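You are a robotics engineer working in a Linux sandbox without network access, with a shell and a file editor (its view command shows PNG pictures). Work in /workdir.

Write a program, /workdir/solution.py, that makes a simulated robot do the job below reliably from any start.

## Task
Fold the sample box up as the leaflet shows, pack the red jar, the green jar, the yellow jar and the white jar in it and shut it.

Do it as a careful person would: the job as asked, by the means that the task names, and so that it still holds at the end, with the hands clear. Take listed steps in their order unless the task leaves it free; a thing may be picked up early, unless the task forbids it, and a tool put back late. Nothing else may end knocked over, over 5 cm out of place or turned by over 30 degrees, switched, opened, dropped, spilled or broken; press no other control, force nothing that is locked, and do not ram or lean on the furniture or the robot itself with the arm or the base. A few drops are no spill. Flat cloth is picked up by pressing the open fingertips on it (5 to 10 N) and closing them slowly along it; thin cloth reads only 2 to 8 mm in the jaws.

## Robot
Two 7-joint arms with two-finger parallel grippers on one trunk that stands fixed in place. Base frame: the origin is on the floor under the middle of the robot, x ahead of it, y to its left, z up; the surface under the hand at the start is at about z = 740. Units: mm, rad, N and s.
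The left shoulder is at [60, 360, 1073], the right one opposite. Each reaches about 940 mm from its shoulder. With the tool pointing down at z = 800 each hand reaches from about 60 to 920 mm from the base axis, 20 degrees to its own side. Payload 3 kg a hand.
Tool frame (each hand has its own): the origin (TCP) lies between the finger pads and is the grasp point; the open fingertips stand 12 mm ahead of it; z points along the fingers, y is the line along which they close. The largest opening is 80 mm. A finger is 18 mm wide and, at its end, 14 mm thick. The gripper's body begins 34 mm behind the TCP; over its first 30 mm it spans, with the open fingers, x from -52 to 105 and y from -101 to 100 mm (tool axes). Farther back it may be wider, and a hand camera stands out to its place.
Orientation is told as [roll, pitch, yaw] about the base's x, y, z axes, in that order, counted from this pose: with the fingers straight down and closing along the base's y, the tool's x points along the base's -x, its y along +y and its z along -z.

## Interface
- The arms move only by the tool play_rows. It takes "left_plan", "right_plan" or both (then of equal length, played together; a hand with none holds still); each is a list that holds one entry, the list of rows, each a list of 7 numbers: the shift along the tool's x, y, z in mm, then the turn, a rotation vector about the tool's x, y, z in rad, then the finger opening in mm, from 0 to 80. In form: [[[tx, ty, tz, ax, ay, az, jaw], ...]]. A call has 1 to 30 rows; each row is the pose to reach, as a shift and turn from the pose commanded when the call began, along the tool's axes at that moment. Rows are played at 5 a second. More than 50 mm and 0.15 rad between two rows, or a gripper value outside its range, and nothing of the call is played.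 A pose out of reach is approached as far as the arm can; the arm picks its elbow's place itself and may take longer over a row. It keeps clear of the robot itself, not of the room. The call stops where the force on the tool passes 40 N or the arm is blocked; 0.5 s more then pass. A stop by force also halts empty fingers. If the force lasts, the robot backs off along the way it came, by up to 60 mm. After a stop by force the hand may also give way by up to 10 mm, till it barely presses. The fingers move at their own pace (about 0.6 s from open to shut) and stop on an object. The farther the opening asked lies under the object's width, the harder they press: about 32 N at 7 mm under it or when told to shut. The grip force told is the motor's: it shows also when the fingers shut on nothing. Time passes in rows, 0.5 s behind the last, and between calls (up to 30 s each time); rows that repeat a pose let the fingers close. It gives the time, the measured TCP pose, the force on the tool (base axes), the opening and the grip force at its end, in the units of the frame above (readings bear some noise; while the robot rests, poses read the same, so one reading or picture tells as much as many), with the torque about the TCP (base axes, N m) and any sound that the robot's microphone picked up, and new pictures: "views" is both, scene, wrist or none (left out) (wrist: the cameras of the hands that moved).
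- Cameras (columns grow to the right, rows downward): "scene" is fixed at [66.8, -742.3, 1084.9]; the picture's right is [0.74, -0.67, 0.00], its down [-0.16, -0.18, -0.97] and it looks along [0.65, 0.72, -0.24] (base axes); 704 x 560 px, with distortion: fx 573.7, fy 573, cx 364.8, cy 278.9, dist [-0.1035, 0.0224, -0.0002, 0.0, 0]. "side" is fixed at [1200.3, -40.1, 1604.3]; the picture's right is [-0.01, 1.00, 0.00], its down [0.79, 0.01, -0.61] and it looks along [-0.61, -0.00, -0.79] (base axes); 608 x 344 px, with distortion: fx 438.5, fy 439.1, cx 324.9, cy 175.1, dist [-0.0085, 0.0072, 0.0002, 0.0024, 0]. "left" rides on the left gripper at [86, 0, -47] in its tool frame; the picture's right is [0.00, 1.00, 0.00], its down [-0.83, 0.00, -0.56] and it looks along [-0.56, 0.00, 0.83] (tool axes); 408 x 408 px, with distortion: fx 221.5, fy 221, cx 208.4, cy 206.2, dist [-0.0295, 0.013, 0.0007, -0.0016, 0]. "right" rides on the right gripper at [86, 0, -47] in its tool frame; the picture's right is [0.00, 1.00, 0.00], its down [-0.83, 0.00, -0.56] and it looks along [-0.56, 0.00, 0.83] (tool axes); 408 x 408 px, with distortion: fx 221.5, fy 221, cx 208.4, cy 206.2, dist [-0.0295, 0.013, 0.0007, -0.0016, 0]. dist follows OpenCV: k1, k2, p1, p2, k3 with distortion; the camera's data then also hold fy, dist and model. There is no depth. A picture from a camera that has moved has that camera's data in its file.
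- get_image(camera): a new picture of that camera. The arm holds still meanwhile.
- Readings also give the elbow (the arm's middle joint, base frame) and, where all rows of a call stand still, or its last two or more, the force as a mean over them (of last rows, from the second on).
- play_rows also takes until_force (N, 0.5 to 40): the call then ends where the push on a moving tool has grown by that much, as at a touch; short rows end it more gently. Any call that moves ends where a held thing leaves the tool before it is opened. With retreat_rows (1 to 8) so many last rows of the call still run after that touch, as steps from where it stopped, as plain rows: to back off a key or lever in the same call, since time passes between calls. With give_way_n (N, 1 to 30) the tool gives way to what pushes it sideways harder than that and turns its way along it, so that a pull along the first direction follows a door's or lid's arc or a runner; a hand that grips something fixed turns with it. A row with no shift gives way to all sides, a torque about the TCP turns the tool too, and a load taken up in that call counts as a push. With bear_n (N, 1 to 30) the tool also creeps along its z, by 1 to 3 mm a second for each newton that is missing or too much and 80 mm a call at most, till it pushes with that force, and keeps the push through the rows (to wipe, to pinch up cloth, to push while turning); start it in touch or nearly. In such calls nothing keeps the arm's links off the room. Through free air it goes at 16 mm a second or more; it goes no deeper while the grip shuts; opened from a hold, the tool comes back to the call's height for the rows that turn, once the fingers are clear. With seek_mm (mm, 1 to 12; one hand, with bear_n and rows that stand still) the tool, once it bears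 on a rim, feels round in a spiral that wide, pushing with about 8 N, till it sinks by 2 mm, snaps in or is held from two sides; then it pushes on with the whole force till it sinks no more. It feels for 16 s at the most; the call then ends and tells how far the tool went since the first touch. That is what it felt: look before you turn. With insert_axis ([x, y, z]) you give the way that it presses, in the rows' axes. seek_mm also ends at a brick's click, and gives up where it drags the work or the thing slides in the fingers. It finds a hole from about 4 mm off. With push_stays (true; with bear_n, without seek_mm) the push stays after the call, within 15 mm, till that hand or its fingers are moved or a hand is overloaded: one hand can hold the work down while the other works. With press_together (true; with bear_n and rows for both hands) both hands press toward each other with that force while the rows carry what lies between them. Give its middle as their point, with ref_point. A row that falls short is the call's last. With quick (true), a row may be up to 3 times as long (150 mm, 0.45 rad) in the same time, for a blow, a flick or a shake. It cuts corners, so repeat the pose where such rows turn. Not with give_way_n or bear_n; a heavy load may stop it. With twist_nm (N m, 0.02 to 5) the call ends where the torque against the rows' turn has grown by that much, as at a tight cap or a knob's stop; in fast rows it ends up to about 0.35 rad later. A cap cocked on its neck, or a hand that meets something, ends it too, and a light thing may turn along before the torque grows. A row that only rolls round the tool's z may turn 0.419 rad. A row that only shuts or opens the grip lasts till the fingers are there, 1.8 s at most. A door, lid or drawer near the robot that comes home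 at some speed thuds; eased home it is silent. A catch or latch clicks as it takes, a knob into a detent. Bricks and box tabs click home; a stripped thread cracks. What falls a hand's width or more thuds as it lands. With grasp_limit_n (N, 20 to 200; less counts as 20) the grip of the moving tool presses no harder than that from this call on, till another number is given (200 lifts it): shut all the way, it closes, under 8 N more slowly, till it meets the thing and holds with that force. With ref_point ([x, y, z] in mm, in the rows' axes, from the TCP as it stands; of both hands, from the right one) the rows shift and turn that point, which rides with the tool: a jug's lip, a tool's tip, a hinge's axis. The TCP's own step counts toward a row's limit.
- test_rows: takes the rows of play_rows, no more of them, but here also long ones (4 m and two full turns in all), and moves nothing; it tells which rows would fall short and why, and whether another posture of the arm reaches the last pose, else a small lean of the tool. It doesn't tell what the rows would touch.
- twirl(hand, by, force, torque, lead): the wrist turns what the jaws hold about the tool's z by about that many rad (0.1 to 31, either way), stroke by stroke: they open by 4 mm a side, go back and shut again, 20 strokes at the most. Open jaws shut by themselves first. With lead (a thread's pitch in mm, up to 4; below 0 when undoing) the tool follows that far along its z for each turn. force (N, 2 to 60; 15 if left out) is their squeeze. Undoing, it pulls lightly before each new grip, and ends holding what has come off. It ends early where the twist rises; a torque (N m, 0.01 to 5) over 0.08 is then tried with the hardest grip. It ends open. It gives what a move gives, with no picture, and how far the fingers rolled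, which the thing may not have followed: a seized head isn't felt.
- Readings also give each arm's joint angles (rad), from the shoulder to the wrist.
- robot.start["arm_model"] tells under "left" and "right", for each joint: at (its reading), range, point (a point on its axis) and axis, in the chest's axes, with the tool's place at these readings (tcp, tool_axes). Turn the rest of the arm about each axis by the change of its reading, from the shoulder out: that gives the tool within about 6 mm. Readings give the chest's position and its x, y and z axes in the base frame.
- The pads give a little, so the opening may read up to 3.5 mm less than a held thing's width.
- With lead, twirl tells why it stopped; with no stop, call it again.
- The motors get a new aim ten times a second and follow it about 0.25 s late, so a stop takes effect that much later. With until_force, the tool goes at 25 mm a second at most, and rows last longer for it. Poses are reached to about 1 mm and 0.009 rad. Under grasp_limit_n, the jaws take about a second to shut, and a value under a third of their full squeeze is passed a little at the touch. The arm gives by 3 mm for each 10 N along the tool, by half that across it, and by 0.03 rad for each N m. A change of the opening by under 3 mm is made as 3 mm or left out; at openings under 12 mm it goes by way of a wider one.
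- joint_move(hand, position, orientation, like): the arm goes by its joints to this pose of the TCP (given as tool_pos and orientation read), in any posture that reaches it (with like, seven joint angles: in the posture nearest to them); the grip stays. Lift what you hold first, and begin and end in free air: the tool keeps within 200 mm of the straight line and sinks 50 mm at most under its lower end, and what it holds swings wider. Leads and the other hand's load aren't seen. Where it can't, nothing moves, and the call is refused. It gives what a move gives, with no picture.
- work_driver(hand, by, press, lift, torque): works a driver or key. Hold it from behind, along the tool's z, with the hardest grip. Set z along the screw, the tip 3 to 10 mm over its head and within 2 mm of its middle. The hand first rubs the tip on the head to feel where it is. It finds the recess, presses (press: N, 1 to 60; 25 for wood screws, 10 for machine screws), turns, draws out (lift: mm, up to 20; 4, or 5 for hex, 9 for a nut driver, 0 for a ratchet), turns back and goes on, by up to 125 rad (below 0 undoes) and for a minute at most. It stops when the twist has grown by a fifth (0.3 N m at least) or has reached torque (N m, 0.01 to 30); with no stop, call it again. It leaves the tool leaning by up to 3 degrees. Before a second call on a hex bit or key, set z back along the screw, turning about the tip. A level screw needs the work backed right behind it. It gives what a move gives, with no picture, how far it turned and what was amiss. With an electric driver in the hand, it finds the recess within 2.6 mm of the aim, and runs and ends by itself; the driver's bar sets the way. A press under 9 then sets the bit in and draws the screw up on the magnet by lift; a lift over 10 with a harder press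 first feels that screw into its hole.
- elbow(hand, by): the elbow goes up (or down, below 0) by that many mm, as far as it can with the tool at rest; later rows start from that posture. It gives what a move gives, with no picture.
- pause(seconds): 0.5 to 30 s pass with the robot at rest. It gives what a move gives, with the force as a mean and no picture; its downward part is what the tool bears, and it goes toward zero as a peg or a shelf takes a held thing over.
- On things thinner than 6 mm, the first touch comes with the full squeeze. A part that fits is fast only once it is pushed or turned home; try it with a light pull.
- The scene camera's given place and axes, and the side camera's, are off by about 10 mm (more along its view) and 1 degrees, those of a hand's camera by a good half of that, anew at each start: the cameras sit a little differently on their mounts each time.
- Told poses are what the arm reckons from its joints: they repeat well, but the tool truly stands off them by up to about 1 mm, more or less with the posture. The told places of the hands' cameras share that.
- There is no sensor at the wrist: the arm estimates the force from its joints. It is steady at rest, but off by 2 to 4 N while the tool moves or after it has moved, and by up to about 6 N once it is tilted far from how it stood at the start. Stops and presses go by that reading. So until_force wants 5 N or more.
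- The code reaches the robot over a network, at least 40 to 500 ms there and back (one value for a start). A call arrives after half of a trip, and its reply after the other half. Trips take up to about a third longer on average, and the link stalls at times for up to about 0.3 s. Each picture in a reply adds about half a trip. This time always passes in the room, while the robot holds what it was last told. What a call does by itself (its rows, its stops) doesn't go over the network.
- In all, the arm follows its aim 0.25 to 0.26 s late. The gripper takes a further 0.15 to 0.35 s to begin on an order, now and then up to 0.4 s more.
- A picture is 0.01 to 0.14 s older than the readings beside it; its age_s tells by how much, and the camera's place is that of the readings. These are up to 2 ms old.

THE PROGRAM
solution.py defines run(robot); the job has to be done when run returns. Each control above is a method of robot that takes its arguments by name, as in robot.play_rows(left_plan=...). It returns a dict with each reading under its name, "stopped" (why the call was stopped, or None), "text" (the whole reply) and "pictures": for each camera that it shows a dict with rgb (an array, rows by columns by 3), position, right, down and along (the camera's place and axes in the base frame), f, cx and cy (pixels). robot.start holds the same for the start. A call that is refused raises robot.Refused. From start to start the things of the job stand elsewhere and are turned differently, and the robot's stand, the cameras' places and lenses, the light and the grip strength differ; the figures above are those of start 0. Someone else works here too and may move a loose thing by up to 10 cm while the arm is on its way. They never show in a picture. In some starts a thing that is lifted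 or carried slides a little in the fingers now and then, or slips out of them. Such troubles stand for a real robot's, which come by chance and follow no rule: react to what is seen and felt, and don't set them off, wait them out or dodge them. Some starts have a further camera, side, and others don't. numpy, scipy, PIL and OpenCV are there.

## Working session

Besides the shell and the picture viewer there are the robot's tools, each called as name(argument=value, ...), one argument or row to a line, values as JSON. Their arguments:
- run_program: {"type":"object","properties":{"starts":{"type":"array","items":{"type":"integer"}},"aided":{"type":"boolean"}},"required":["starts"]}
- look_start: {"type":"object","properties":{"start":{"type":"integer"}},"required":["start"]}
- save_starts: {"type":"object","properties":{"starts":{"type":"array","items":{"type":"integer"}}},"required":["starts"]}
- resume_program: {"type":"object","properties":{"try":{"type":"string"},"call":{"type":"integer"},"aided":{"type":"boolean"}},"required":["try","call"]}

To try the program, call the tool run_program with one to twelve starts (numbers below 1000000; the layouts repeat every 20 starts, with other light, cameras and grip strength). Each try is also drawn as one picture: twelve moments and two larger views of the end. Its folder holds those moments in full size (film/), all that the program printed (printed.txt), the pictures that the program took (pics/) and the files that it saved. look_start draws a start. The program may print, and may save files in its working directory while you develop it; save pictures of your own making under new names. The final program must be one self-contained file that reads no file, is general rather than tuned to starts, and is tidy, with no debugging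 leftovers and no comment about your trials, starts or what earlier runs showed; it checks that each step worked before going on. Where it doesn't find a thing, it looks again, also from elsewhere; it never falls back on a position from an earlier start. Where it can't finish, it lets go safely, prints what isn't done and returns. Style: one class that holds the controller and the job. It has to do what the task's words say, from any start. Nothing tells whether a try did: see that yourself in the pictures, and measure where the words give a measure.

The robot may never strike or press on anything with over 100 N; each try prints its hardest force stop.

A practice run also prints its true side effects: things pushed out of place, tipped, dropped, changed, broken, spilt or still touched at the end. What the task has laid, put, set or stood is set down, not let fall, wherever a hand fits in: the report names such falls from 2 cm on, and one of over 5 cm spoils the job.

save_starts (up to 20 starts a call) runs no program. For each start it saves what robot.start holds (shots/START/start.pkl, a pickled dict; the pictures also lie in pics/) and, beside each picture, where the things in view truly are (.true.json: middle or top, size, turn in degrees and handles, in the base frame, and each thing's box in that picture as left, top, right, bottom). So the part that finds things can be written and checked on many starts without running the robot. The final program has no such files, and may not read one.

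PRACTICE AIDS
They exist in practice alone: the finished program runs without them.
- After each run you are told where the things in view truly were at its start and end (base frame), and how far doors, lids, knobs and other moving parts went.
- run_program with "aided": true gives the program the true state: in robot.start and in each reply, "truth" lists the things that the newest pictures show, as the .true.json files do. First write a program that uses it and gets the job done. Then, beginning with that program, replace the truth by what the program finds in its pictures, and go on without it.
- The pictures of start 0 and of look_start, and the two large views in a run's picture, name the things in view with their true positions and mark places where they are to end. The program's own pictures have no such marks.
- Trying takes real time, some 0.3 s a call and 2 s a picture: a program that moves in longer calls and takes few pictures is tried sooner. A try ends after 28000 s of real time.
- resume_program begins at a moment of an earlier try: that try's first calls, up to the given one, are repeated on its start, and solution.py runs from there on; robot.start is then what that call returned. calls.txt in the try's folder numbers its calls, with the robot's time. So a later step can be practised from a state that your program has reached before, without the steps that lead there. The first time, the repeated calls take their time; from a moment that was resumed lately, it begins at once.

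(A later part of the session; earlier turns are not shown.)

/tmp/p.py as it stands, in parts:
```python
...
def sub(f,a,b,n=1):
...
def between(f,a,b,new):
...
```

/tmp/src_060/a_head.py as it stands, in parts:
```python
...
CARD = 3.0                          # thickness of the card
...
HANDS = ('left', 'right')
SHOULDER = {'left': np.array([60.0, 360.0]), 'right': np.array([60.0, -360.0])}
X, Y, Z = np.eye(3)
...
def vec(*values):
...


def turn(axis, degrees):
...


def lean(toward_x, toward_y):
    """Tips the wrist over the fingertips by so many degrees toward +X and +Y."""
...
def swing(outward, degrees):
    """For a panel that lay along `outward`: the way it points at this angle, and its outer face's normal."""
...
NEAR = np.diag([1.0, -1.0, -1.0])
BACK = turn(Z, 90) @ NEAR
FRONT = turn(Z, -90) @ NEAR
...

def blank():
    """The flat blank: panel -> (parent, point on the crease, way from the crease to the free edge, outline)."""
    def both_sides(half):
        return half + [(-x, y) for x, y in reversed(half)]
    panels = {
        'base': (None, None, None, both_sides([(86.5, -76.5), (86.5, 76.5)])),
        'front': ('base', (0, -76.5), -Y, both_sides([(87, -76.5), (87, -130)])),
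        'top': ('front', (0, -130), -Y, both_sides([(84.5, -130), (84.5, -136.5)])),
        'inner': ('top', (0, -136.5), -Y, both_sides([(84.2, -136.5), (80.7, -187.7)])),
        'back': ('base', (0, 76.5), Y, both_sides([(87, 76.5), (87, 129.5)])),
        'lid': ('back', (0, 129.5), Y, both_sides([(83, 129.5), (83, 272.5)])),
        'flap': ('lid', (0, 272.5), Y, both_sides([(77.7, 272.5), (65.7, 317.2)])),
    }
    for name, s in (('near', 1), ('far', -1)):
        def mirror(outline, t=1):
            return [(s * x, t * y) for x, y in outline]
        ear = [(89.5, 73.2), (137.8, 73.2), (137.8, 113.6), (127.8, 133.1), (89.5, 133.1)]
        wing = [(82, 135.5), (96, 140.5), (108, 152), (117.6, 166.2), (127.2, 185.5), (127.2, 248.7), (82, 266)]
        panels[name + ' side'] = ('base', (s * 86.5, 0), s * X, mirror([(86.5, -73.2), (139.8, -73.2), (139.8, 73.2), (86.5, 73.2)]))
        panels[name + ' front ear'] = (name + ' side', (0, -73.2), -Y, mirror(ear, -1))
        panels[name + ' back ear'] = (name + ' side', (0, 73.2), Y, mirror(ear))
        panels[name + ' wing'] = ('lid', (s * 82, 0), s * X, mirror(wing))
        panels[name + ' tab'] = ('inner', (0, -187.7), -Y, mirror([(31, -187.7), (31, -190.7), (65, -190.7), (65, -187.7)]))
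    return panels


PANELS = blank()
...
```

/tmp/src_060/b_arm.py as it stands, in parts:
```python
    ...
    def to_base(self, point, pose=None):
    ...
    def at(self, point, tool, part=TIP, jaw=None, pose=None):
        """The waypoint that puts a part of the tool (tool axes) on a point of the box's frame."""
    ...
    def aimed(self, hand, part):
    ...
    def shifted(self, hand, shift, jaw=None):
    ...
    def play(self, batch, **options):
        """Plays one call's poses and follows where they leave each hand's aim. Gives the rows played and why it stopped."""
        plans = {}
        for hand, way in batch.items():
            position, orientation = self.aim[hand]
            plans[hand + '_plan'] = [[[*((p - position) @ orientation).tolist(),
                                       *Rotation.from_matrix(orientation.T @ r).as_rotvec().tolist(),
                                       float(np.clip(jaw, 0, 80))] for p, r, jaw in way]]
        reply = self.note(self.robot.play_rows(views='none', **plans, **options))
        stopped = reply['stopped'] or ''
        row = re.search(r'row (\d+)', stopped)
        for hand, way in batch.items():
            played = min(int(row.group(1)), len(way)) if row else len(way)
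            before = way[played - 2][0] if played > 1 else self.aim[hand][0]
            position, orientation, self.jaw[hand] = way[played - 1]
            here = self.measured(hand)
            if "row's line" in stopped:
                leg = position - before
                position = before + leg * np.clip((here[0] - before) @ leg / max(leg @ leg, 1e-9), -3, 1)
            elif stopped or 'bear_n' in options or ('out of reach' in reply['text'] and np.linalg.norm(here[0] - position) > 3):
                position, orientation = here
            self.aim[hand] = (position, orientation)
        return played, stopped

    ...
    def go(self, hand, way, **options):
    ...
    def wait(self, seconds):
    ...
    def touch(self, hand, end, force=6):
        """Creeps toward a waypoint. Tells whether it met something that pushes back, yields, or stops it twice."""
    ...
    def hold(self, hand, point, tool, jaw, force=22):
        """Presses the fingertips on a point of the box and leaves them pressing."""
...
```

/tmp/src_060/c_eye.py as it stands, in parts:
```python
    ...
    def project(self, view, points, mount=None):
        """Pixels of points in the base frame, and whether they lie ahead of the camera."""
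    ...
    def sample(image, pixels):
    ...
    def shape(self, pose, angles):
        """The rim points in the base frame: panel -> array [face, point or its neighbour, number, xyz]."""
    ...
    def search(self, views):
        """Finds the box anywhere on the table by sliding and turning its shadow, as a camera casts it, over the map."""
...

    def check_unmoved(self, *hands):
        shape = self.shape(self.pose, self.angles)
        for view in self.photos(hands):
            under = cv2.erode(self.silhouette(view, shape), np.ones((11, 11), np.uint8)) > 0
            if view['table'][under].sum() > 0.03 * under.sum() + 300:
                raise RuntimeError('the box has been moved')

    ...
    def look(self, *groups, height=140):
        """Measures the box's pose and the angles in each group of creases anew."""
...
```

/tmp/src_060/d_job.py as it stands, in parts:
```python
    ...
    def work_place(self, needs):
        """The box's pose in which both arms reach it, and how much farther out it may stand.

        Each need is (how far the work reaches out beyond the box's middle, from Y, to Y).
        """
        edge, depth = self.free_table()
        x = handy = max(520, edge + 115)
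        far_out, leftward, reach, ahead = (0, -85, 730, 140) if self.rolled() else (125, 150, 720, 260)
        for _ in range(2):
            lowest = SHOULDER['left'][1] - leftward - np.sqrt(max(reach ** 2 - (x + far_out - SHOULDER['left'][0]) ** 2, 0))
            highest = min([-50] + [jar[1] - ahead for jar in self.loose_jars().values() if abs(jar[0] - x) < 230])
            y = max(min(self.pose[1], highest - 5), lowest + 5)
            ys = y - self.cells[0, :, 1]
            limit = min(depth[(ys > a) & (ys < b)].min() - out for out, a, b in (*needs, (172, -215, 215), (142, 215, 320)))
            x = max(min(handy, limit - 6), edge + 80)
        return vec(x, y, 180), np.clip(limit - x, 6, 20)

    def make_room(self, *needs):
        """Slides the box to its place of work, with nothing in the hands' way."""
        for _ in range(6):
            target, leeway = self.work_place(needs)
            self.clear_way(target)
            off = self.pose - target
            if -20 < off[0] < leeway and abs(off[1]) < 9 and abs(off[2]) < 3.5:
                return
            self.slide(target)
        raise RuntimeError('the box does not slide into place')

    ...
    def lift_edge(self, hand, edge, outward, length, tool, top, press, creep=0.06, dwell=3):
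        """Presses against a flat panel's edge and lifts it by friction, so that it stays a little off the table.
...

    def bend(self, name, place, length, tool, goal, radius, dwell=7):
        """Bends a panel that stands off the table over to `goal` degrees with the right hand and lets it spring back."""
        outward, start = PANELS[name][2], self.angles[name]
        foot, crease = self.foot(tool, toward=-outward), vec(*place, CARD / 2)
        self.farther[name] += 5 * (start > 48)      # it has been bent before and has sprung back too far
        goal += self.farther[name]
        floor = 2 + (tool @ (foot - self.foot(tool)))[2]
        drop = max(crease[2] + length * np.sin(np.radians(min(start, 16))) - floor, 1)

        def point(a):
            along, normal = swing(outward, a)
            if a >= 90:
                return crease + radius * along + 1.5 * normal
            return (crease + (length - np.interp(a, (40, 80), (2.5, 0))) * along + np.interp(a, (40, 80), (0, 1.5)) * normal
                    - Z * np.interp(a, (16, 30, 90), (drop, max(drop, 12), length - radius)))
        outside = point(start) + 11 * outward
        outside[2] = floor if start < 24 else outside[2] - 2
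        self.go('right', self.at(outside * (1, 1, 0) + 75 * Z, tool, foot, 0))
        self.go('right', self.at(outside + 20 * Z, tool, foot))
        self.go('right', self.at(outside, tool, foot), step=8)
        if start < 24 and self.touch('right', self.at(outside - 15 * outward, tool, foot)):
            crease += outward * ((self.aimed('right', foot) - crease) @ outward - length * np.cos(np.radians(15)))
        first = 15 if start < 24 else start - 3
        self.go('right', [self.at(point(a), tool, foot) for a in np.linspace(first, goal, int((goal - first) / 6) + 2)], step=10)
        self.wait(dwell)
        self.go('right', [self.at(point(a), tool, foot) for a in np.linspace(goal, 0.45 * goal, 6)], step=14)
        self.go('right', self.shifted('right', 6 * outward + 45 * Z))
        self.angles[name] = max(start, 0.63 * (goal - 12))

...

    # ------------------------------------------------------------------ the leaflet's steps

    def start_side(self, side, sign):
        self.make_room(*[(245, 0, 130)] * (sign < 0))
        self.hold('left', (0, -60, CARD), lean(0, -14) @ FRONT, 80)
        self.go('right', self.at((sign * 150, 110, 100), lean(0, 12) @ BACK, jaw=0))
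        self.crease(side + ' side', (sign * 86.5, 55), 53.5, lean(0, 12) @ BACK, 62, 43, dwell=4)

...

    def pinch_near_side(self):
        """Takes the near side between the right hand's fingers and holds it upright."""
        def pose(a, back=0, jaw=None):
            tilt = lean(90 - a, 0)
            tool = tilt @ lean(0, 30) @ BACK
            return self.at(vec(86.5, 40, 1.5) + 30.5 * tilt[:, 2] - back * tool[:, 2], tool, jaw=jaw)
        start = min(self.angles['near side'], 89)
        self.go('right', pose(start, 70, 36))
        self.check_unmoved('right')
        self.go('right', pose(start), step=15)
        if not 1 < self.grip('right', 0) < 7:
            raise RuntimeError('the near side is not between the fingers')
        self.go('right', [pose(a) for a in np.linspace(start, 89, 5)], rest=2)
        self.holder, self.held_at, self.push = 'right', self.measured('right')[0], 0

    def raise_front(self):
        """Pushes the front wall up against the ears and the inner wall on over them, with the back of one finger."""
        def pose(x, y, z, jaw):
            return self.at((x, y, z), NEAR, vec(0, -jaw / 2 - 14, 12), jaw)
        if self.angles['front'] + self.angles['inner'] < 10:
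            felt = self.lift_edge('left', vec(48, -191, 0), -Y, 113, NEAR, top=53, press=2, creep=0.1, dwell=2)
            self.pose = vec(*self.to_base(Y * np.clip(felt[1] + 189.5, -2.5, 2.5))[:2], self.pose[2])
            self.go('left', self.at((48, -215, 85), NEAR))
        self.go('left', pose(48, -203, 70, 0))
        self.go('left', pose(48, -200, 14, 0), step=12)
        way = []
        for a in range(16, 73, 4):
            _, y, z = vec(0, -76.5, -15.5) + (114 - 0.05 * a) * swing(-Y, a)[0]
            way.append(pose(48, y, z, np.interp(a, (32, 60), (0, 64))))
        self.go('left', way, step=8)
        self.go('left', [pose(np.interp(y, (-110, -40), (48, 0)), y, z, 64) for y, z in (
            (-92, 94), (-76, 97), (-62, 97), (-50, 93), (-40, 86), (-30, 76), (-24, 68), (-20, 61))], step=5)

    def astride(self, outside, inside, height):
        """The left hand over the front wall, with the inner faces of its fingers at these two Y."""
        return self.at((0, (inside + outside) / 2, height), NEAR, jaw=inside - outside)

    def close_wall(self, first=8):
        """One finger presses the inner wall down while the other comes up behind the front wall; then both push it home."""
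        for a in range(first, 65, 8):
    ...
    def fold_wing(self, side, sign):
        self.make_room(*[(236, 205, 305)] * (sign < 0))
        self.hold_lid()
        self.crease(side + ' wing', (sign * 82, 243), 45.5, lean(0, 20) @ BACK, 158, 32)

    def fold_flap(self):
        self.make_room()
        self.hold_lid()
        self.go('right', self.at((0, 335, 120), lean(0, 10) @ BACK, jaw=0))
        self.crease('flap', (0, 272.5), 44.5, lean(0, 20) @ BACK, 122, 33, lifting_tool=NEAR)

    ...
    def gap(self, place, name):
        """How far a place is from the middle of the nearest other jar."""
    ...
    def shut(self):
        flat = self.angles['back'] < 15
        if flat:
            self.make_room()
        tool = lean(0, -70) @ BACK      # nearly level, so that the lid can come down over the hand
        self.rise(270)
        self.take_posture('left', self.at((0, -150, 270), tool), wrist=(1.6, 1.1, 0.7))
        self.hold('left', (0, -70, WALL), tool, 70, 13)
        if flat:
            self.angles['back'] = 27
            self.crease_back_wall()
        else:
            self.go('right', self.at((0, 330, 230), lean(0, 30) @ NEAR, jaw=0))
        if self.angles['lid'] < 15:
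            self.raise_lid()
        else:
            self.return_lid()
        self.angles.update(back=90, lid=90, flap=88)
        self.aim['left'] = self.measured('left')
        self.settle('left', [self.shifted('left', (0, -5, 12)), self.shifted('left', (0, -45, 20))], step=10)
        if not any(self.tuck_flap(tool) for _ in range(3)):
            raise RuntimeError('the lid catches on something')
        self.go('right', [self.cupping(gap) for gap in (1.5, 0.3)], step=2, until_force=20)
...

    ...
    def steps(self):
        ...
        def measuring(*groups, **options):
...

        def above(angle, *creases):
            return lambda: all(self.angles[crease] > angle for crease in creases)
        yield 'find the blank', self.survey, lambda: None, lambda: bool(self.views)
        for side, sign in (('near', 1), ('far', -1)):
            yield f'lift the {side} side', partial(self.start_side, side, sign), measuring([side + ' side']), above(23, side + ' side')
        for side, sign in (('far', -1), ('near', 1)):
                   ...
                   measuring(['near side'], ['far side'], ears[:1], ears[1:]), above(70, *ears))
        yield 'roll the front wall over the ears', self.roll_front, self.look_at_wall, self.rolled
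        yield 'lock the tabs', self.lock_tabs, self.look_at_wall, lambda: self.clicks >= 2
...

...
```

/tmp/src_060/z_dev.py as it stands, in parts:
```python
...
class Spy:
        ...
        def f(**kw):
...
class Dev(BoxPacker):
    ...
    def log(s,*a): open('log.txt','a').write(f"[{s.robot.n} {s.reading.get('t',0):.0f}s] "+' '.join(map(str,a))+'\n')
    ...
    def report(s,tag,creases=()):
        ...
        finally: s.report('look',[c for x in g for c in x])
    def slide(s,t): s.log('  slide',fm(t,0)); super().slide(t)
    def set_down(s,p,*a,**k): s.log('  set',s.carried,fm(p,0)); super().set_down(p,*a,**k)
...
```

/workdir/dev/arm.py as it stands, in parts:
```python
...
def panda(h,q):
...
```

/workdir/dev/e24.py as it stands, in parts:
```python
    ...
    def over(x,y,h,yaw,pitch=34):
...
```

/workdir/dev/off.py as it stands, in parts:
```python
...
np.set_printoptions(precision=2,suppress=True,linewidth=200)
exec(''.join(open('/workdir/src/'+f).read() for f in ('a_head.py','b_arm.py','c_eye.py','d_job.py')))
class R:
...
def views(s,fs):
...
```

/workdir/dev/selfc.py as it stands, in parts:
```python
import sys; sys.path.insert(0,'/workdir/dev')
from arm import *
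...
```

```bash
cd /workdir; cat > /tmp/e1.py <<'E'
import sys; sys.path.insert(0,'/tmp')
from p import *
# --- head
sub('a_head.py', '''def blank():''', '''def at_own_end(hand, slant):
    """A hand's orientation toward its own end of the box: its camera on that side, its wrist leaned that way."""
    return lean(0, END[hand] * slant) @ (FRONT if hand == 'left' else BACK)


def blank():''')
sub('a_head.py', '''SHOULDER = {''', '''OTHER = {'left': 'right', 'right': 'left'}
END = {'left': -1, 'right': 1}      # the end of the box, along its Y, that is each hand's own
SHOULDER = {''')
# --- arm: a row that falls short ends the call
sub('b_arm.py', '''        row = re.search(r'row (\\d+)', stopped)
''', '''        short = re.search(r'out of reach.*?row (\\d+)', reply['text'])      # a row that falls short ends the call, too
        row = re.search(r'row (\\d+)', stopped) or short
''')
sub('b_arm.py', '''('out of reach' in reply['text'] and np.linalg.norm(here[0] - position) > 3)''', '''(short and np.linalg.norm(here[0] - position) > 3)''')
# --- work place
sub('d_job.py', '''(*needs, (172, -215, 215), (142, 215, 320))''', '''(*needs, (152, -215, 215), (142, 215, 320))''')
sub('d_job.py', '''            if -20 < off[0] < leeway and''', '''            if -np.clip(target[0] - 500, 8, 20) < off[0] < leeway and''')
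# --- either hand bends
between('d_job.py','    def bend(self, name','    # ------------------------------------------------------------------ the leaflet', '''    def bend(self, hand, name, place, length, tool, goal, radius, dwell=7):
        """Bends a panel that stands off the table over to `goal` degrees and lets it spring back."""
        outward, start = PANELS[name][2], self.angles[name]
        foot, crease = self.foot(tool, toward=-outward), vec(*place, CARD / 2)
        self.farther[name] += 5 * (start > 48)      # it has been bent before and has sprung back too far
        goal += self.farther[name]
        floor = 2 + (tool @ (foot - self.foot(tool)))[2]
        drop = max(crease[2] + length * np.sin(np.radians(min(start, 16))) - floor, 1)

        def point(a):
            along, normal = swing(outward, a)
            if a >= 90:
                return crease + radius * along + 1.5 * normal
            return (crease + (length - np.interp(a, (40, 80), (2.5, 0))) * along + np.interp(a, (40, 80), (0, 1.5)) * normal
                    - Z * np.interp(a, (16, 30, 90), (drop, max(drop, 12), length - radius)))
        outside = point(start) + 11 * outward
        outside[2] = floor if start < 24 else outside[2] - 2
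        self.go(hand, self.at(outside * (1, 1, 0) + 75 * Z, tool, foot, 0))
        self.go(hand, self.at(outside + 20 * Z, tool, foot))
        self.go(hand, self.at(outside, tool, foot), step=8)
        if start < 24 and self.touch(hand, self.at(outside - 15 * outward, tool, foot)):
            crease += outward * ((self.aimed(hand, foot) - crease) @ outward - length * np.cos(np.radians(15)))
        first = 15 if start < 24 else start - 3
        self.go(hand, [self.at(point(a), tool, foot) for a in np.linspace(first, goal, int((goal - first) / 6) + 2)], step=10)
        self.wait(dwell)
        self.go(hand, [self.at(point(a), tool, foot) for a in np.linspace(goal, 0.45 * goal, 6)], step=14)
        self.go(hand, self.shifted(hand, 6 * outward + 45 * Z))
        self.angles[name] = max(start, 0.63 * (goal - 12))

    def crease(self, hand, name, place, length, tool, goal, radius, dwell=7, lifting_tool=None):
        """Lifts a panel off the table if it still lies flat, and bends it over."""
        outward = PANELS[name][2]
        if self.angles[name] < 10:
            edge, lifting_tool = vec(*place, 0) + length * outward, tool if lifting_tool is None else lifting_tool
            self.go(hand, self.at(edge + 10 * outward + 85 * Z, lifting_tool, jaw=0))
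            self.lift_edge(hand, edge, outward, length, lifting_tool, top=40, press=4.3)
            self.angles[name] = 17
        self.bend(hand, name, place, length, tool, goal, radius, dwell)

''')
between('d_job.py','    def start_side(self','    def pinch_near_side', '''    def hold_end(self, hand, y=167, slant=12):
        self.hold(hand, (0, END[hand] * y, CARD), at_own_end(hand, slant), 80)

    def start_side(self, side, sign, hand):
        self.make_room(*[(245, 0, 130)] * (sign < 0))
        self.hold_end(OTHER[hand], 60, 14)
        self.go(hand, self.at((sign * 150, END[hand] * 110, 100), at_own_end(hand, 12), jaw=0))
        self.crease(hand, side + ' side', (sign * 86.5, END[hand] * 55), 53.5, at_own_end(hand, 12), 62, 43, dwell=4)

    def stand_side(self, side, sign, hand):
        self.make_room(*[(245, -45, 60)] * (sign < 0))
        self.hold_end(OTHER[hand])
        self.bend(hand, side + ' side', (sign * 86.5, 0), 53.5, at_own_end(hand, 4), 138, 43)

    def fold_ear(self, name, sx, hand):
        """Sweeps an ear of a standing side inward, while the other hand holds the box's other end."""
        sy = END[hand]
        fingers = np.array([(9 * a, 14 * b, 0) for a in (-1, 1) for b in (-1, 1)])

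        def pose(a, up=0):
            along, normal = (turn(Z, sx * sy * a) @ way for way in (sy * Y, sx * X))
            tool = lean(sx * np.interp(a, (45, 100), (17, 0)), sy * np.interp(a, (-10, 40), (8, 16))) @ NEAR
            corners = fingers @ tool.T
            height = np.interp(a, (30, 60, 100), (5, 9, 18)) + up - corners[:, 2].min()
            return self.at(vec(sx * 88, sy * 73.2, height) + 38 * along + (1.5 - (corners @ normal).min()) * normal, tool, jaw=0)
        self.make_room(*[(172, -215, 215)] * (sx < 0))
        self.hold_end(OTHER[hand])
        self.go(hand, pose(-18, 75))
        self.go(hand, pose(-18), step=15)
        self.go(hand, [pose(a) for a in np.linspace(-5, 150, 20)], step=12)
        self.wait(6)
        self.go(hand, [pose(a) for a in np.linspace(150, 72, 7)], step=14)
        self.go(hand, pose(72, 70))
        self.angles[name] = 87

    def look_at_ear(self, name, hand):
        self.look(['near side'], ['far side'], [name])
        if self.angles[name] > 25:
            self.read_ear(name, self.views[HANDS.index(hand)])

''')
between('d_job.py',"        if self.angles['front'] + self.angles['inner'] < 10:","    def astride", '''        if self.angles['front'] + self.angles['inner'] < 10:
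            felt = self.lift_edge('left', vec(48, -191, 0), -Y, 113, NEAR, top=53, press=2, creep=0.1, dwell=2)
            self.pose = vec(*self.to_base(Y * np.clip(felt[1] + 189.5, -2.5, 2.5))[:2], self.pose[2])
            self.go('left', self.at((48, -215, 85), NEAR))
            self.angles.update(front=6, inner=2.5)
        edge = 53.5 * swing(-Y, self.angles['front'])[0] + 60 * swing(-Y, self.angles['front'] + 2 * self.angles['inner'])[0]
        first, radius = np.degrees(np.arctan2(edge[2], -edge[1])), np.linalg.norm(edge)
        way = []
        for a in np.arange(first, 73, 4):
            below = np.interp(a, (first, first + 16), (min(edge[2] - 2, 28), 18))       # how far the fingertip reaches below the edge
            _, y, z = vec(0, -76.5, CARD / 2 - below) + (radius - 1.5 - 0.03 * (a - first)) * swing(-Y, a)[0]
            way.append((48, y, z, np.interp(a, (32, 60), (0, 64))))
        _, y, z, jaw = way[0]
        self.go('left', [pose(48, y - 20, z + up, jaw) for up in (60, 20)])
        self.go('left', pose(48, y - 14, z, jaw), step=8)
        self.go('left', [pose(*point) for point in way], step=6)
        self.go('left', [pose(np.interp(y, (-110, -40), (48, 0)), y, z, 64) for y, z in (
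            (-92, 91), (-76, 93), (-62, 93), (-50, 91), (-40, 85), (-30, 76), (-24, 68), (-20, 61))], step=5)

''')
sub('d_job.py', '''self.crease(side + ' wing',''', '''self.crease('right', side + ' wing',''')
sub('d_job.py', '''self.crease('flap',''', '''self.crease('right', 'flap',''')
sub('d_job.py', '''        if flat:
            self.make_room()
''', '''        if flat and self.angles['lid'] > 30:
            raise RuntimeError('the back wall has not come up with the lid')
        if flat:
            self.make_room()
''')
between('d_job.py',"        for side, sign in (('near', 1), ('far', -1)):\n            yield f'lift","        yield 'roll the front", '''        sides = (('near', 1, 'left'), ('far', -1, 'right'))      # with the hand whose arm keeps clear of the other there
        for side, sign, hand in sides:
            yield (f'lift the {side} side', partial(self.start_side, side, sign, hand),
                   measuring([side + ' side']), above(23, side + ' side'))
        for side, sign, hand in reversed(sides):
            yield (f'stand the {side} side up', partial(self.stand_side, side, sign, hand),
                   measuring([side + ' side']), above(70, side + ' side'))
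        for (side, sign, _), (end, hand) in itertools.product(sides, (('back', 'right'), ('front', 'left'))):
            ear = f'{side} {end} ear'
            yield f'fold the {ear} in', partial(self.fold_ear, ear, sign, hand), partial(self.look_at_ear, ear, hand), above(70, ear)
''')
sub('d_job.py','''        def above(angle, *creases):
            return lambda: all(self.angles[crease] > angle for crease in creases)''','''        def above(angle, crease):
            return lambda: self.angles[crease] > angle''')
sub('c_eye.py','''    def check_unmoved(self''','''    def read_ear(self, name, view):
        """A folded ear has only card behind it: takes the angle at which its cut edges lie on the most contrast."""
        contrast = cv2.GaussianBlur(np.minimum(np.hypot(*np.gradient(np.log(view['light']))), 0.05), (0, 0), 1)
        cut = np.abs(self.rim[name][0, 0, :, 1]) > 85

        def score(angle):
            points = self.shape(self.pose, {**self.angles, name: angle})[name][:, 0, cut]
            return self.sample(contrast, self.project(view, points)[0]).mean()
        self.angles[name] = max(range(33, 121, 3), key=score)

    def check_unmoved(self''')
sub('z_dev.py','''    def slide(s,t):''','''    def read_ear(s,n,v):
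        super().read_ear(n,v); s.report('look',[n])
    def slide(s,t):''')
E
python3 /tmp/e1.py && dev/mk && grep -n "hold_lid" src/d_job.py; cat > dev/G <<'E'
#!/usr/bin/env python3
# G run [limit]: smallest arm-arm gaps by step
import sys,os,re,glob; sys.path.insert(0,'/workdir/dev')
from arm import *
lim=float(sys.argv[2]) if len(sys.argv)>2 else 60
for d in sorted(glob.glob(f'/workdir/runs/{sys.argv[1]}_*')):
    steps=[(int(m.group(1)),m.group(2)) for l in open(d+'/log.txt') if (m:=re.match(r'\[(\d+) \d+s\] == (.*?)\s*$',l))]
    best={}
    for r in np.loadtxt(d+'/joints.txt'):
        g=gap(panda('left',r[1:8]),panda('right',r[8:15])); st=[n for c,n in steps if c<r[0]][-1]
        if g[0]<best.get(st,(lim,))[0]: best[st]=(g[0],g[1],g[2],int(r[0]),r[3],r[10])
    print(d.split('/')[-1],'; '.join('%s %.0f(%d,%d)@%d q%.1f/%.1f'%(k.replace('the ',''),*v) for k,v in best.items()))
E
chmod +x dev/G
```

```text
308:    def hold_lid(self):
313:        self.hold_lid()
318:        self.hold_lid()
```

run_program(
  starts=[42,44,41,43],
)

```text
start 42: the program ran to its end; ended at 1130 s after 564 calls; force stops 1, the hardest at 40 N; side effects: none; picture: runs/061_start42/film.png
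truly, at the start (base frame, mm): sample box middle [470.0, -57.0, 741.0], turned 180.0 degrees; red jar middle [502.0, 349.0, 755.0], turned -162.0 degrees; sample box inside top [470.0, -58.0, 743.0], turned 180.0 degrees; green jar middle [417.0, 248.0, 755.0], turned 177.0 degrees; yellow jar middle [497.0, 210.0, 755.0], turned -104.0 degrees; white jar middle [342.0, 332.0, 755.0], turned 156.0 degrees; sample box left side middle [583.0, -58.0, 741.0], turned to -0.0 degrees (shut 90.0, open 0.0); sample box back wall middle [469.0, -160.0, 741.0], turned to -0.0 degrees (shut 90.0, open 0.0); sample box front wall middle [471.0, 47.0, 741.0], turned to -0.0 degrees (shut 90.0, open 0.0); sample box left back ear middle [582.0, -160.0, 741.0], turned to 0.0 degrees (shut 90.0, open 0.0); sample box left front ear middle [584.0, 45.0, 741.0], turned to -0.0 degrees (shut 90.0, open 0.0); sample box wall top middle [471.0, 76.0, 741.0], turned to -0.0 degrees (shut 90.0, open 0.0); sample box right side middle [357.0, -56.0, 741.0], turned to -0.0 degrees (shut 90.0, open 0.0); sample box inner wall middle [471.0, 106.0, 741.0], turned to -0.0 degrees (shut 90.0, open 0.0); sample box right back ear middle [356.0, -159.0, 741.0], turned to 0.0 degrees (shut 90.0, open 0.0); sample box right front ear middle [358.0, 47.0, 741.0], turned to -0.0 degrees (shut 90.0, open 0.0)
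truly, at the end (base frame, mm): sample box middle [498.0, -55.0, 741.0], turned 180.0 degrees; red jar middle [532.0, -82.0, 758.0], turned -173.0 degrees; sample box inside top [498.0, -56.0, 743.0], turned 180.0 degrees; green jar middle [467.0, -80.0, 758.0], turned 166.0 degrees; yellow jar middle [533.0, -33.0, 758.0], turned -115.0 degrees; white jar middle [467.0, -31.0, 758.0], turned 145.0 degrees; sample box wall top middle [499.0, 19.0, 794.0], turned to 91.1 degrees (shut 90.0, open 0.0); sample box lid flap middle [499.0, 10.0, 775.0], turned to 88.2 degrees (shut 90.0, open 0.0); sample box front wall middle [499.0, 22.0, 768.0], turned to 89.5 degrees (shut 90.0, open 0.0); sample box inner wall middle [499.0, 15.0, 768.0], turned to 88.1 degrees (shut 90.0, open 0.0); sample box lid middle [498.0, -62.0, 796.0], turned to 91.3 degrees (shut 90.0, open 0.0); sample box right front ear middle [441.0, 19.0, 768.0], turned to 89.6 degrees (shut 90.0, open 0.0); sample box left front ear middle [556.0, 18.0, 768.0], turned to 89.6 degrees (shut 90.0, open 0.0); sample box right lid wing middle [417.0, -58.0, 776.0], turned to 91.8 degrees (shut 90.0, open 0.0); sample box left lid wing middle [580.0, -59.0, 776.0], turned to 92.2 degrees (shut 90.0, open 0.0); sample box right side middle [412.0, -54.0, 768.0], turned to 89.3 degrees (shut 90.0, open 0.0)
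truly, parts that move: sample box left side turns from 90 (shut) to 0 (open) degrees: -0 at the start, -0 to 132.2 on the way, 89.3 at the end; sample box back wall turns from 90 (shut) to 0 (open) degrees: -0 at the start, -0.6 to 90.5 on the way, 87.5 at the end; sample box front wall turns from 90 (shut) to 0 (open) degrees: -0 at the start, -0 to 91 on the way, 89.5 at the end; sample box left back ear turns from 90 (shut) to 0 (open) degrees: 0 at the start, 0 to 147.7 on the way, 89.4 at the end; sample box left front ear turns from 90 (shut) to 0 (open) degrees: -0 at the start, -0.4 to 146.2 on the way, 89.6 at the end; sample box wall top turns from 90 (shut) to 0 (open) degrees: -0 at the start, -0.4 to 95.7 on the way, 91.1 at the end; sample box right side turns from 90 (shut) to 0 (open) degrees: -0 at the start, -0 to 133.6 on the way, 89.3 at the end; sample box inner wall turns from 90 (shut) to 0 (open) degrees: -0 at the start, -0.1 to 104.2 on the way, 88.1 at the end
The box is folded, packed and shut.

start 44: the program ran to its end; ended at 1120 s after 519 calls; force stops 2, the hardest at 40 N; side effects: none; picture: runs/061_start44/film.png
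truly, at the start (base frame, mm): sample box middle [493.0, -123.0, 741.0], turned -171.0 degrees; red jar middle [601.0, 144.0, 755.0], turned 68.0 degrees; sample box inside top [493.0, -124.0, 743.0], turned -171.0 degrees; green jar middle [733.0, 152.0, 755.0], turned -144.0 degrees; yellow jar middle [458.0, 145.0, 755.0], turned -33.0 degrees; white jar middle [527.0, 349.0, 755.0], turned -173.0 degrees; box leaflet middle [854.0, -175.0, 873.0], turned -107.0 degrees; sample box left back ear middle [620.0, -207.0, 741.0], turned to 0.0 degrees (shut 90.0, open 0.0); sample box left lid wing middle [625.0, -309.0, 741.0], turned to 0.0 degrees (shut 90.0, open 0.0); sample box left side middle [605.0, -105.0, 741.0], turned to -0.0 degrees (shut 90.0, open 0.0); sample box back wall middle [509.0, -225.0, 741.0], turned to -0.0 degrees (shut 90.0, open 0.0); sample box lid middle [524.0, -322.0, 741.0], turned to 0.0 degrees (shut 90.0, open 0.0); sample box left front ear middle [589.0, -4.0, 741.0], turned to -0.0 degrees (shut 90.0, open 0.0); sample box inner wall middle [468.0, 38.0, 741.0], turned to -0.0 degrees (shut 90.0, open 0.0); sample box lid flap middle [538.0, -414.0, 741.0], turned to 0.0 degrees (shut 90.0, open 0.0); sample box wall top middle [473.0, 9.0, 741.0], turned to -0.0 degrees (shut 90.0, open 0.0)
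truly, at the end (base frame, mm): sample box middle [520.0, -112.0, 741.0], turned 180.0 degrees; red jar middle [554.0, -138.0, 758.0], turned 58.0 degrees; sample box inside top [520.0, -114.0, 743.0], turned 180.0 degrees; green jar middle [489.0, -137.0, 758.0], turned -153.0 degrees; yellow jar middle [553.0, -90.0, 758.0], turned -43.0 degrees; white jar middle [489.0, -89.0, 758.0], turned 177.0 degrees; sample box wall top middle [520.0, -38.0, 795.0], turned to 89.2 degrees (shut 90.0, open 0.0); sample box lid flap middle [520.0, -47.0, 774.0], turned to 88.0 degrees (shut 90.0, open 0.0); sample box front wall middle [520.0, -35.0, 768.0], turned to 89.5 degrees (shut 90.0, open 0.0); sample box inner wall middle [520.0, -42.0, 768.0], turned to 90.0 degrees (shut 90.0, open 0.0); sample box left front ear middle [578.0, -39.0, 768.0], turned to 89.6 degrees (shut 90.0, open 0.0); sample box lid middle [520.0, -119.0, 795.0], turned to 91.7 degrees (shut 90.0, open 0.0); sample box right front ear middle [463.0, -38.0, 768.0], turned to 89.6 degrees (shut 90.0, open 0.0); sample box left lid wing middle [602.0, -116.0, 775.0], turned to 90.3 degrees (shut 90.0, open 0.0); sample box right lid wing middle [439.0, -116.0, 775.0], turned to 93.6 degrees (shut 90.0, open 0.0); sample box left side middle [607.0, -112.0, 768.0], turned to 89.2 degrees (shut 90.0, open 0.0)
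truly, parts that move: sample box left back ear turns from 90 (shut) to 0 (open) degrees: 0 at the start, 0 to 146.9 on the way, 89.5 at the end; sample box left lid wing turns from 90 (shut) to 0 (open) degrees: 0 at the start, 0 to 152.9 on the way, 90.3 at the end; sample box left side turns from 90 (shut) to 0 (open) degrees: -0 at the start, -0 to 133.4 on the way, 89.2 at the end; sample box back wall turns from 90 (shut) to 0 (open) degrees: -0 at the start, -0.5 to 90.5 on the way, 87.6 at the end; sample box lid turns from 90 (shut) to 0 (open) degrees: 0 at the start, -0.2 to 91.7 on the way, 91.7 at the end; sample box left front ear turns from 90 (shut) to 0 (open) degrees: -0 at the start, -0 to 145.4 on the way, 89.6 at the end; sample box inner wall turns from 90 (shut) to 0 (open) degrees: -0 at the start, -1.1 to 107.3 on the way, 90 at the end; sample box lid flap turns from 90 (shut) to 0 (open) degrees: 0 at the start, 0 to 127.8 on the way, 88 at the end
The box is folded, packed and shut.

start 41: the program ran to its end; ended at 886 s after 472 calls; force stops 0; side effects: none; picture: runs/061_start41/film.png
truly, at the start (base frame, mm): sample box middle [571.0, -194.0, 741.0], turned 170.0 degrees; red jar middle [571.0, 113.0, 755.0], turned -90.0 degrees; sample box inside top [571.0, -195.0, 743.0], turned 170.0 degrees; green jar middle [587.0, 230.0, 755.0], turned -165.0 degrees; yellow jar middle [456.0, 171.0, 755.0], turned 79.0 degrees; white jar middle [721.0, 157.0, 755.0], turned 53.0 degrees; sample box left side middle [683.0, -214.0, 741.0], turned to -0.0 degrees (shut 90.0, open 0.0); sample box left front ear middle [701.0, -113.0, 741.0], turned to -0.0 degrees (shut 90.0, open 0.0); sample box front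 wall middle [590.0, -92.0, 741.0], turned to -0.0 degrees (shut 90.0, open 0.0); sample box wall top middle [595.0, -63.0, 741.0], turned to -0.0 degrees (shut 90.0, open 0.0); sample box inner wall middle [601.0, -34.0, 741.0], turned to -0.0 degrees (shut 90.0, open 0.0); box leaflet middle [843.0, -326.0, 873.0], turned -90.0 degrees; sample box left back ear middle [664.0, -315.0, 741.0], turned to 0.0 degrees (shut 90.0, open 0.0); sample box back wall middle [553.0, -295.0, 741.0], turned to -0.0 degrees (shut 90.0, open 0.0); sample box right side middle [460.0, -173.0, 741.0], turned to -0.0 degrees (shut 90.0, open 0.0); sample box right front ear middle [479.0, -72.0, 741.0], turned to -0.0 degrees (shut 90.0, open 0.0)
truly, at the end (base frame, mm): sample box middle [520.0, -114.0, 741.0], turned 180.0 degrees; red jar middle [553.0, -140.0, 758.0], turned -96.0 degrees; sample box inside top [520.0, -116.0, 743.0], turned 180.0 degrees; green jar middle [489.0, -138.0, 758.0], turned -176.0 degrees; yellow jar middle [553.0, -91.0, 758.0], turned 70.0 degrees; white jar middle [489.0, -91.0, 758.0], turned 43.0 degrees; sample box wall top middle [520.0, -41.0, 795.0], turned to 89.8 degrees (shut 90.0, open 0.0); sample box lid flap middle [520.0, -49.0, 773.0], turned to 87.7 degrees (shut 90.0, open 0.0); sample box front wall middle [520.0, -37.0, 768.0], turned to 89.5 degrees (shut 90.0, open 0.0); sample box inner wall middle [520.0, -44.0, 768.0], turned to 89.4 degrees (shut 90.0, open 0.0); sample box left front ear middle [578.0, -41.0, 768.0], turned to 89.6 degrees (shut 90.0, open 0.0); sample box right front ear middle [463.0, -41.0, 768.0], turned to 89.6 degrees (shut 90.0, open 0.0); sample box lid middle [520.0, -121.0, 795.0], turned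 to 92.0 degrees (shut 90.0, open 0.0); sample box left lid wing middle [601.0, -118.0, 775.0], turned to 92.3 degrees (shut 90.0, open 0.0); sample box right lid wing middle [439.0, -118.0, 775.0], turned to 91.8 degrees (shut 90.0, open 0.0); sample box left side middle [607.0, -114.0, 768.0], turned to 89.3 degrees (shut 90.0, open 0.0)
truly, parts that move: sample box left side turns from 90 (shut) to 0 (open) degrees: -0 at the start, -0 to 134.1 on the way, 89.3 at the end; sample box left front ear turns from 90 (shut) to 0 (open) degrees: -0 at the start, -0 to 144 on the way, 89.6 at the end; sample box front wall turns from 90 (shut) to 0 (open) degrees: -0 at the start, -0.3 to 91.1 on the way, 89.5 at the end; sample box wall top turns from 90 (shut) to 0 (open) degrees: -0 at the start, -0.3 to 96.6 on the way, 89.8 at the end; sample box inner wall turns from 90 (shut) to 0 (open) degrees: -0 at the start, -0.1 to 110.2 on the way, 89.4 at the end; sample box left back ear turns from 90 (shut) to 0 (open) degrees: 0 at the start, 0 to 148.7 on the way, 89.5 at the end; sample box back wall turns from 90 (shut) to 0 (open) degrees: -0 at the start, -2.2 to 90.5 on the way, 87.6 at the end; sample box right side turns from 90 (shut) to 0 (open) degrees: -0 at the start, -0 to 132.1 on the way, 89.1 at the end
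The box is folded, packed and shut.

start 43: the program ran to its end; ended at 971 s after 537 calls; force stops 0; side effects: none; picture: runs/061_start43/film.png
truly, at the start (base frame, mm): sample box middle [497.0, -64.0, 741.0], turned 164.0 degrees; red jar middle [572.0, 203.0, 755.0], turned -39.0 degrees; sample box inside top [496.0, -65.0, 743.0], turned 164.0 degrees; green jar middle [516.0, 294.0, 755.0], turned -117.0 degrees; yellow jar middle [471.0, 183.0, 755.0], turned -175.0 degrees; white jar middle [586.0, 378.0, 755.0], turned 42.0 degrees; sample box left side middle [605.0, -96.0, 741.0], turned to -0.0 degrees (shut 90.0, open 0.0); sample box left back ear middle [576.0, -194.0, 741.0], turned to 0.0 degrees (shut 90.0, open 0.0); sample box back wall middle [468.0, -163.0, 741.0], turned to -0.0 degrees (shut 90.0, open 0.0); sample box left front ear middle [634.0, 3.0, 741.0], turned to -0.0 degrees (shut 90.0, open 0.0); sample box front wall middle [526.0, 35.0, 741.0], turned to -0.0 degrees (shut 90.0, open 0.0); box leaflet middle [814.0, -120.0, 873.0], turned -100.0 degrees; sample box wall top middle [534.0, 64.0, 741.0], turned to -0.0 degrees (shut 90.0, open 0.0); sample box left lid wing middle [537.0, -289.0, 741.0], turned to 0.0 degrees (shut 90.0, open 0.0); sample box right side middle [388.0, -32.0, 741.0], turned to -0.0 degrees (shut 90.0, open 0.0); sample box lid middle [440.0, -257.0, 741.0], turned to 0.0 degrees (shut 90.0, open 0.0)
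truly, at the end (base frame, mm): sample box middle [521.0, -80.0, 741.0], turned -180.0 degrees; red jar middle [553.0, -107.0, 758.0], turned -59.0 degrees; sample box inside top [521.0, -82.0, 743.0], turned -180.0 degrees; green jar middle [489.0, -107.0, 758.0], turned -126.0 degrees; yellow jar middle [553.0, -57.0, 758.0], turned -169.0 degrees; white jar middle [488.0, -58.0, 758.0], turned 33.0 degrees; sample box wall top middle [521.0, -7.0, 795.0], turned to 90.1 degrees (shut 90.0, open 0.0); sample box lid flap middle [521.0, -15.0, 776.0], turned to 88.3 degrees (shut 90.0, open 0.0); sample box front wall middle [521.0, -3.0, 768.0], turned to 89.5 degrees (shut 90.0, open 0.0); sample box inner wall middle [521.0, -10.0, 768.0], turned to 89.1 degrees (shut 90.0, open 0.0); sample box lid middle [521.0, -87.0, 796.0], turned to 91.2 degrees (shut 90.0, open 0.0); sample box left front ear middle [578.0, -7.0, 768.0], turned to 89.6 degrees (shut 90.0, open 0.0); sample box right front ear middle [463.0, -7.0, 768.0], turned to 89.6 degrees (shut 90.0, open 0.0); sample box left lid wing middle [602.0, -83.0, 776.0], turned to 92.5 degrees (shut 90.0, open 0.0); sample box right lid wing middle [439.0, -84.0, 776.0], turned to 89.7 degrees (shut 90.0, open 0.0); sample box left side middle [608.0, -80.0, 768.0], turned to 89.2 degrees (shut 90.0, open 0.0)
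truly, parts that move: sample box left side turns from 90 (shut) to 0 (open) degrees: -0 at the start, -0 to 134.1 on the way, 89.2 at the end; sample box left back ear turns from 90 (shut) to 0 (open) degrees: 0 at the start, 0 to 146.6 on the way, 89.4 at the end; sample box back wall turns from 90 (shut) to 0 (open) degrees: -0 at the start, -0.6 to 90.5 on the way, 87.5 at the end; sample box left front ear turns from 90 (shut) to 0 (open) degrees: -0 at the start, -0 to 146.3 on the way, 89.6 at the end; sample box front wall turns from 90 (shut) to 0 (open) degrees: -0 at the start, -0.1 to 91.1 on the way, 89.5 at the end; sample box wall top turns from 90 (shut) to 0 (open) degrees: -0 at the start, -0.4 to 96.2 on the way, 90.1 at the end; sample box left lid wing turns from 90 (shut) to 0 (open) degrees: 0 at the start, 0 to 157.4 on the way, 92.5 at the end; sample box right side turns from 90 (shut) to 0 (open) degrees: -0 at the start, -0 to 134.3 on the way, 89.2 at the end
The box is folded, packed and shut.
```

```bash
cd /workdir; dev/S 061 | grep -v '^ *$' | cut -c1-620; dev/G 061
```

```text
## 061_start41 qmin 0.78 err [0. 0. 0.] max [0 0 0]
    q0.91 (572,-192,170) edge 400 jars r(571,114) g(586,231) y(457,172) w(721,158) >(520,-192,180) 
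  [41] TEXT play<bend<crease ['left hand : row 2 (row 2: the arm would meet the other arm; short by 6.0 mm and 0.0 ra
    ns=37; >(501,-194,180) fs=35; fs=77; ns=82; fs=77 ns=78 nbe=87; nbe=90; fs=77 ns=75 nfe=80; nfe=87; fs=73 ns=74 fbe=83; fbe=87; fs=74 ns=76 ffe=83; ffe=84; *click, click* >(510,-125,180) fw=93; nw=92; >(520,-117,180) fla=72; red green yellow white bac=85 lid=90; END 472 886s
## 061_start42 qmin 0.87 err [0. 0. 0.] max [0 0 0]
    q0.97 (470,-57,179) edge 300 jars r(504,348) g(419,248) y(498,208) w(346,332) >(496,-57,180) 
  [39] TEXT play<bend<crease ['left hand : row 2 (row 2: the arm would meet the other arm; short by 5.0 mm and 0.0 ra
    ns=30; >(425,-58,180) >(425,-60,180) fs=29; >(441,-60,180) fs=77; >(500,-60,180) 
  [142] stop play<slide<slide<make_room stopped in row 2 (left hand): the force on the tool passed its limit at 40 N (
    >(500,-61,180) ns=78; fs=76 ns=75 nbe=85; nbe=87; fs=76 ns=76 nfe=80; nfe=84; >(482,-62,180) fs=72 ns=76 fbe=83; fbe=84; fs=74 ns=75 ffe=86; ffe=84; >(500,-64,180) *click, click* >(406,-66,180) >(406,-61,180) fw=92; >(500,-61,180) nw=92; fla=71; red green yellow white bac=85 lid=90; END 564 1129s
## 061_start43 qmin 0.86 err [0. 0. 0.] max [0 0 0]
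    q0.98 (496,-64,164) edge 348 jars r(570,204) g(514,295) y(468,182) w(584,380) >(520,-82,180) >(520,-83,180) ns=26; >(453,-83,180) >(453,-84,180) fs=33; >(465,-86,180) fs=78; >(520,-86,180) ns=79; fs=78 ns=74 nbe=84; nbe=84; fs=78 ns=75 nfe=89; nfe=84; fs=74 ns=75 fbe=88; fbe=84; fs=75 ns=75 ffe=87; ffe=81; *click, click* >(454,-87,180) fw=93; >(520,-85,180) nw=90; fla=69; red green yellow white bac=86 lid=90; END 537 970s
## 061_start44 qmin 0.86 err [0. 0. 0.] max [0 0 0]
    q0.98 (493,-123,189) edge 352 jars r(601,144) g(733,152) y(457,144) w(526,348) >(520,-123,180) 
  [20] stop play<slide<slide<make_room stopped in row 2 (left hand): the force on the tool passed its limit at 40 N (
    >(520,-123,180) >(520,-124,180) ns=33; >(485,-124,180) fs=29; >(509,-125,180) 
  [126] stop play<slide<slide<make_room stopped in row 2 (right hand): the force on the tool passed its limit at 40 N 
    >(509,-125,180) fs=78; ns=78; fs=78 ns=74 nbe=86; nbe=87; fs=77 ns=75 nfe=88; nfe=84; fs=74 ns=75 fbe=83; fbe=84; fs=74 ns=75 ffe=89; ffe=84; *click, click* >(474,-128,180) fw=91; >(520,-117,180) nw=93; fla=71; red green yellow white bac=86 lid=91; END 519 1119s
061_start41 lift near side 19(6,5)@47 q0.3/0.2; lift far side 37(6,5)@86 q0.3/0.3; stand near side up 10(6,5)@121 q0.3/0.3; roll front wall over ears 6(8,8)@216 q0.0/0.4; fold far wing 28(6,5)@268 q0.4/0.4; fold near wing 35(6,5)@297 q0.4/0.2; fold flap 27(8,8)@329 q0.4/-0.0; shut lid 52(8,8)@469 q0.1/-0.1
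061_start42 lift near side 17(6,5)@44 q0.3/0.1; lift far side 34(6,5)@98 q0.4/0.0; stand near side up 9(6,5)@169 q0.4/0.1; fold far front ear in 59(5,5)@249 q0.3/0.0; roll front wall over ears 8(8,8)@292 q0.2/0.0; fold far wing 39(6,5)@360 q0.4/0.2; fold near wing 33(6,5)@400 q0.5/0.1; fold flap 27(8,8)@422 q0.5/-0.1; pack white jar 20(5,5)@520 q1.6/0.9; shut lid 47(5,5)@528 q0.1/0.9
061_start43 lift near side 52(8,5)@49 q0.6/0.5; stand near side up 41(6,5)@184 q0.4/0.7; roll front wall over ears 9(8,8)@281 q0.1/1.0; fold far wing 29(6,5)@341 q0.3/0.3; fold near wing 36(6,5)@379 q0.4/0.2; fold flap 28(8,8)@401 q0.4/-0.0; shut lid 53(8,8)@534 q0.2/-0.1
061_start44 lift near side 17(6,5)@70 q0.4/0.3; lift far side 42(6,5)@103 q0.4/0.2; stand near side up 17(6,5)@168 q0.3/0.3; roll front wall over ears 9(8,8)@264 q0.2/0.2; fold far wing 33(6,5)@319 q0.4/0.3; fold near wing 33(6,5)@359 q0.4/0.1; fold flap 28(8,8)@382 q0.4/-0.1; shut lid 51(8,8)@516 q0.1/-0.1
```

```bash
cd /workdir; python3 dev/arm.py runs/061_start42/joints.txt | sed -n '505,531p' | cut -c1-170; sed -n '505,531p' runs/061_start42/trace.txt | awk '{print $1,$3,$4}' | tr '\n' ';'; echo;  python3 dev/arm.py runs/061_start41/joints.txt | sed -n '208,222p' | awk '{print $1,$(NF-2),$(NF-1),$NF}' | tr '\n' ';'; echo; sed -n 214,218p runs/061_start41/trace.txt | cut -c1-150
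```

```text
505 play_rows play<hover<come_over;506 get_image photos<hover<come_over<pick_up<pack;507 play_rows play<hover<pick_up;508 get_image photos<hover<pick_up<pack<a;509 play_rows play<grasp<pick_up;510 play_rows play<touch<grasp;511 play_rows play<grip<grasp;512 play_rows play<set_down<set_down;513 play_rows play<touch<set_down;514 play_rows play<touch<set_down;515 play_rows play<touch<set_down;516 play_rows play<set_down<set_down;517 play_rows play<grip<set_down;518 play_rows play<set_down<set_down;519 play_rows play<rise<perch<look;520 play_rows play<rise<perch<look;521 joint_move take_posture<perch<look<look<check_packed;522 play_rows play<perch<look<look;523 elbow perch<look<look<check_packed<succeeds;524 get_image photos<perch<look<look<check_packed;525 get_image photos<perch<look<look<check_packed;526 play_rows play<check_packed<succeeds;527 get_image photos<check_packed<succeeds<achieve;528 play_rows play<rise<shut<a;529 joint_move take_posture<shut<a<succeeds<achieve;530 play_rows play<hold<shut;531 get_image photos<check_unmoved<hold<shut<a;
256 62 6 5;257 58 6 5;258 53 6 5;259 51 6 5;260 52 6 5;261 53 8 8;262 63 8 8;263 75 8 8;264 63 6 5;265 58 6 5;266 52 6 5;267 51 6 5;268 28 6 5;269 29 6 5;270 44 8 8;
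214 389.5 play_rows play<close_wall<roll_front L(-0.6,-57.8,50.2)F(3,-1,4)w42q0.0 R(87.4,43.9,41.9)F(-2,-1,0)w3q0.4  
215 390.8 play_rows play<close_wall<roll_front L(-0.5,-58.3,44.5)F(3,-1,6)w39q0.0 R(87.4,44.0,41.9)F(-2,-1,1)w3q0.4  
216 392.2 play_rows play<close_wall<roll_front L(-0.6,-59.8,39.6)F(3,0,6)w36q0.0 R(87.4,43.9,41.9)F(-2,-1,1)w3q0.4  
217 393.6 play_rows play<close_wall<roll_front L(-0.7,-61.8,34.2)F(1,1,5)w32q0.0 R(87.5,43.9,41.6)F(-1,-2,1)w3q0.4  
218 395.4 play_rows play<close_wall<roll_front L(-0.4,-64.9,29.5)F(2,0,3)w28q0.0 R(87.7,43.9,41.7)F(-1,-0,1)w3q0.4  
```

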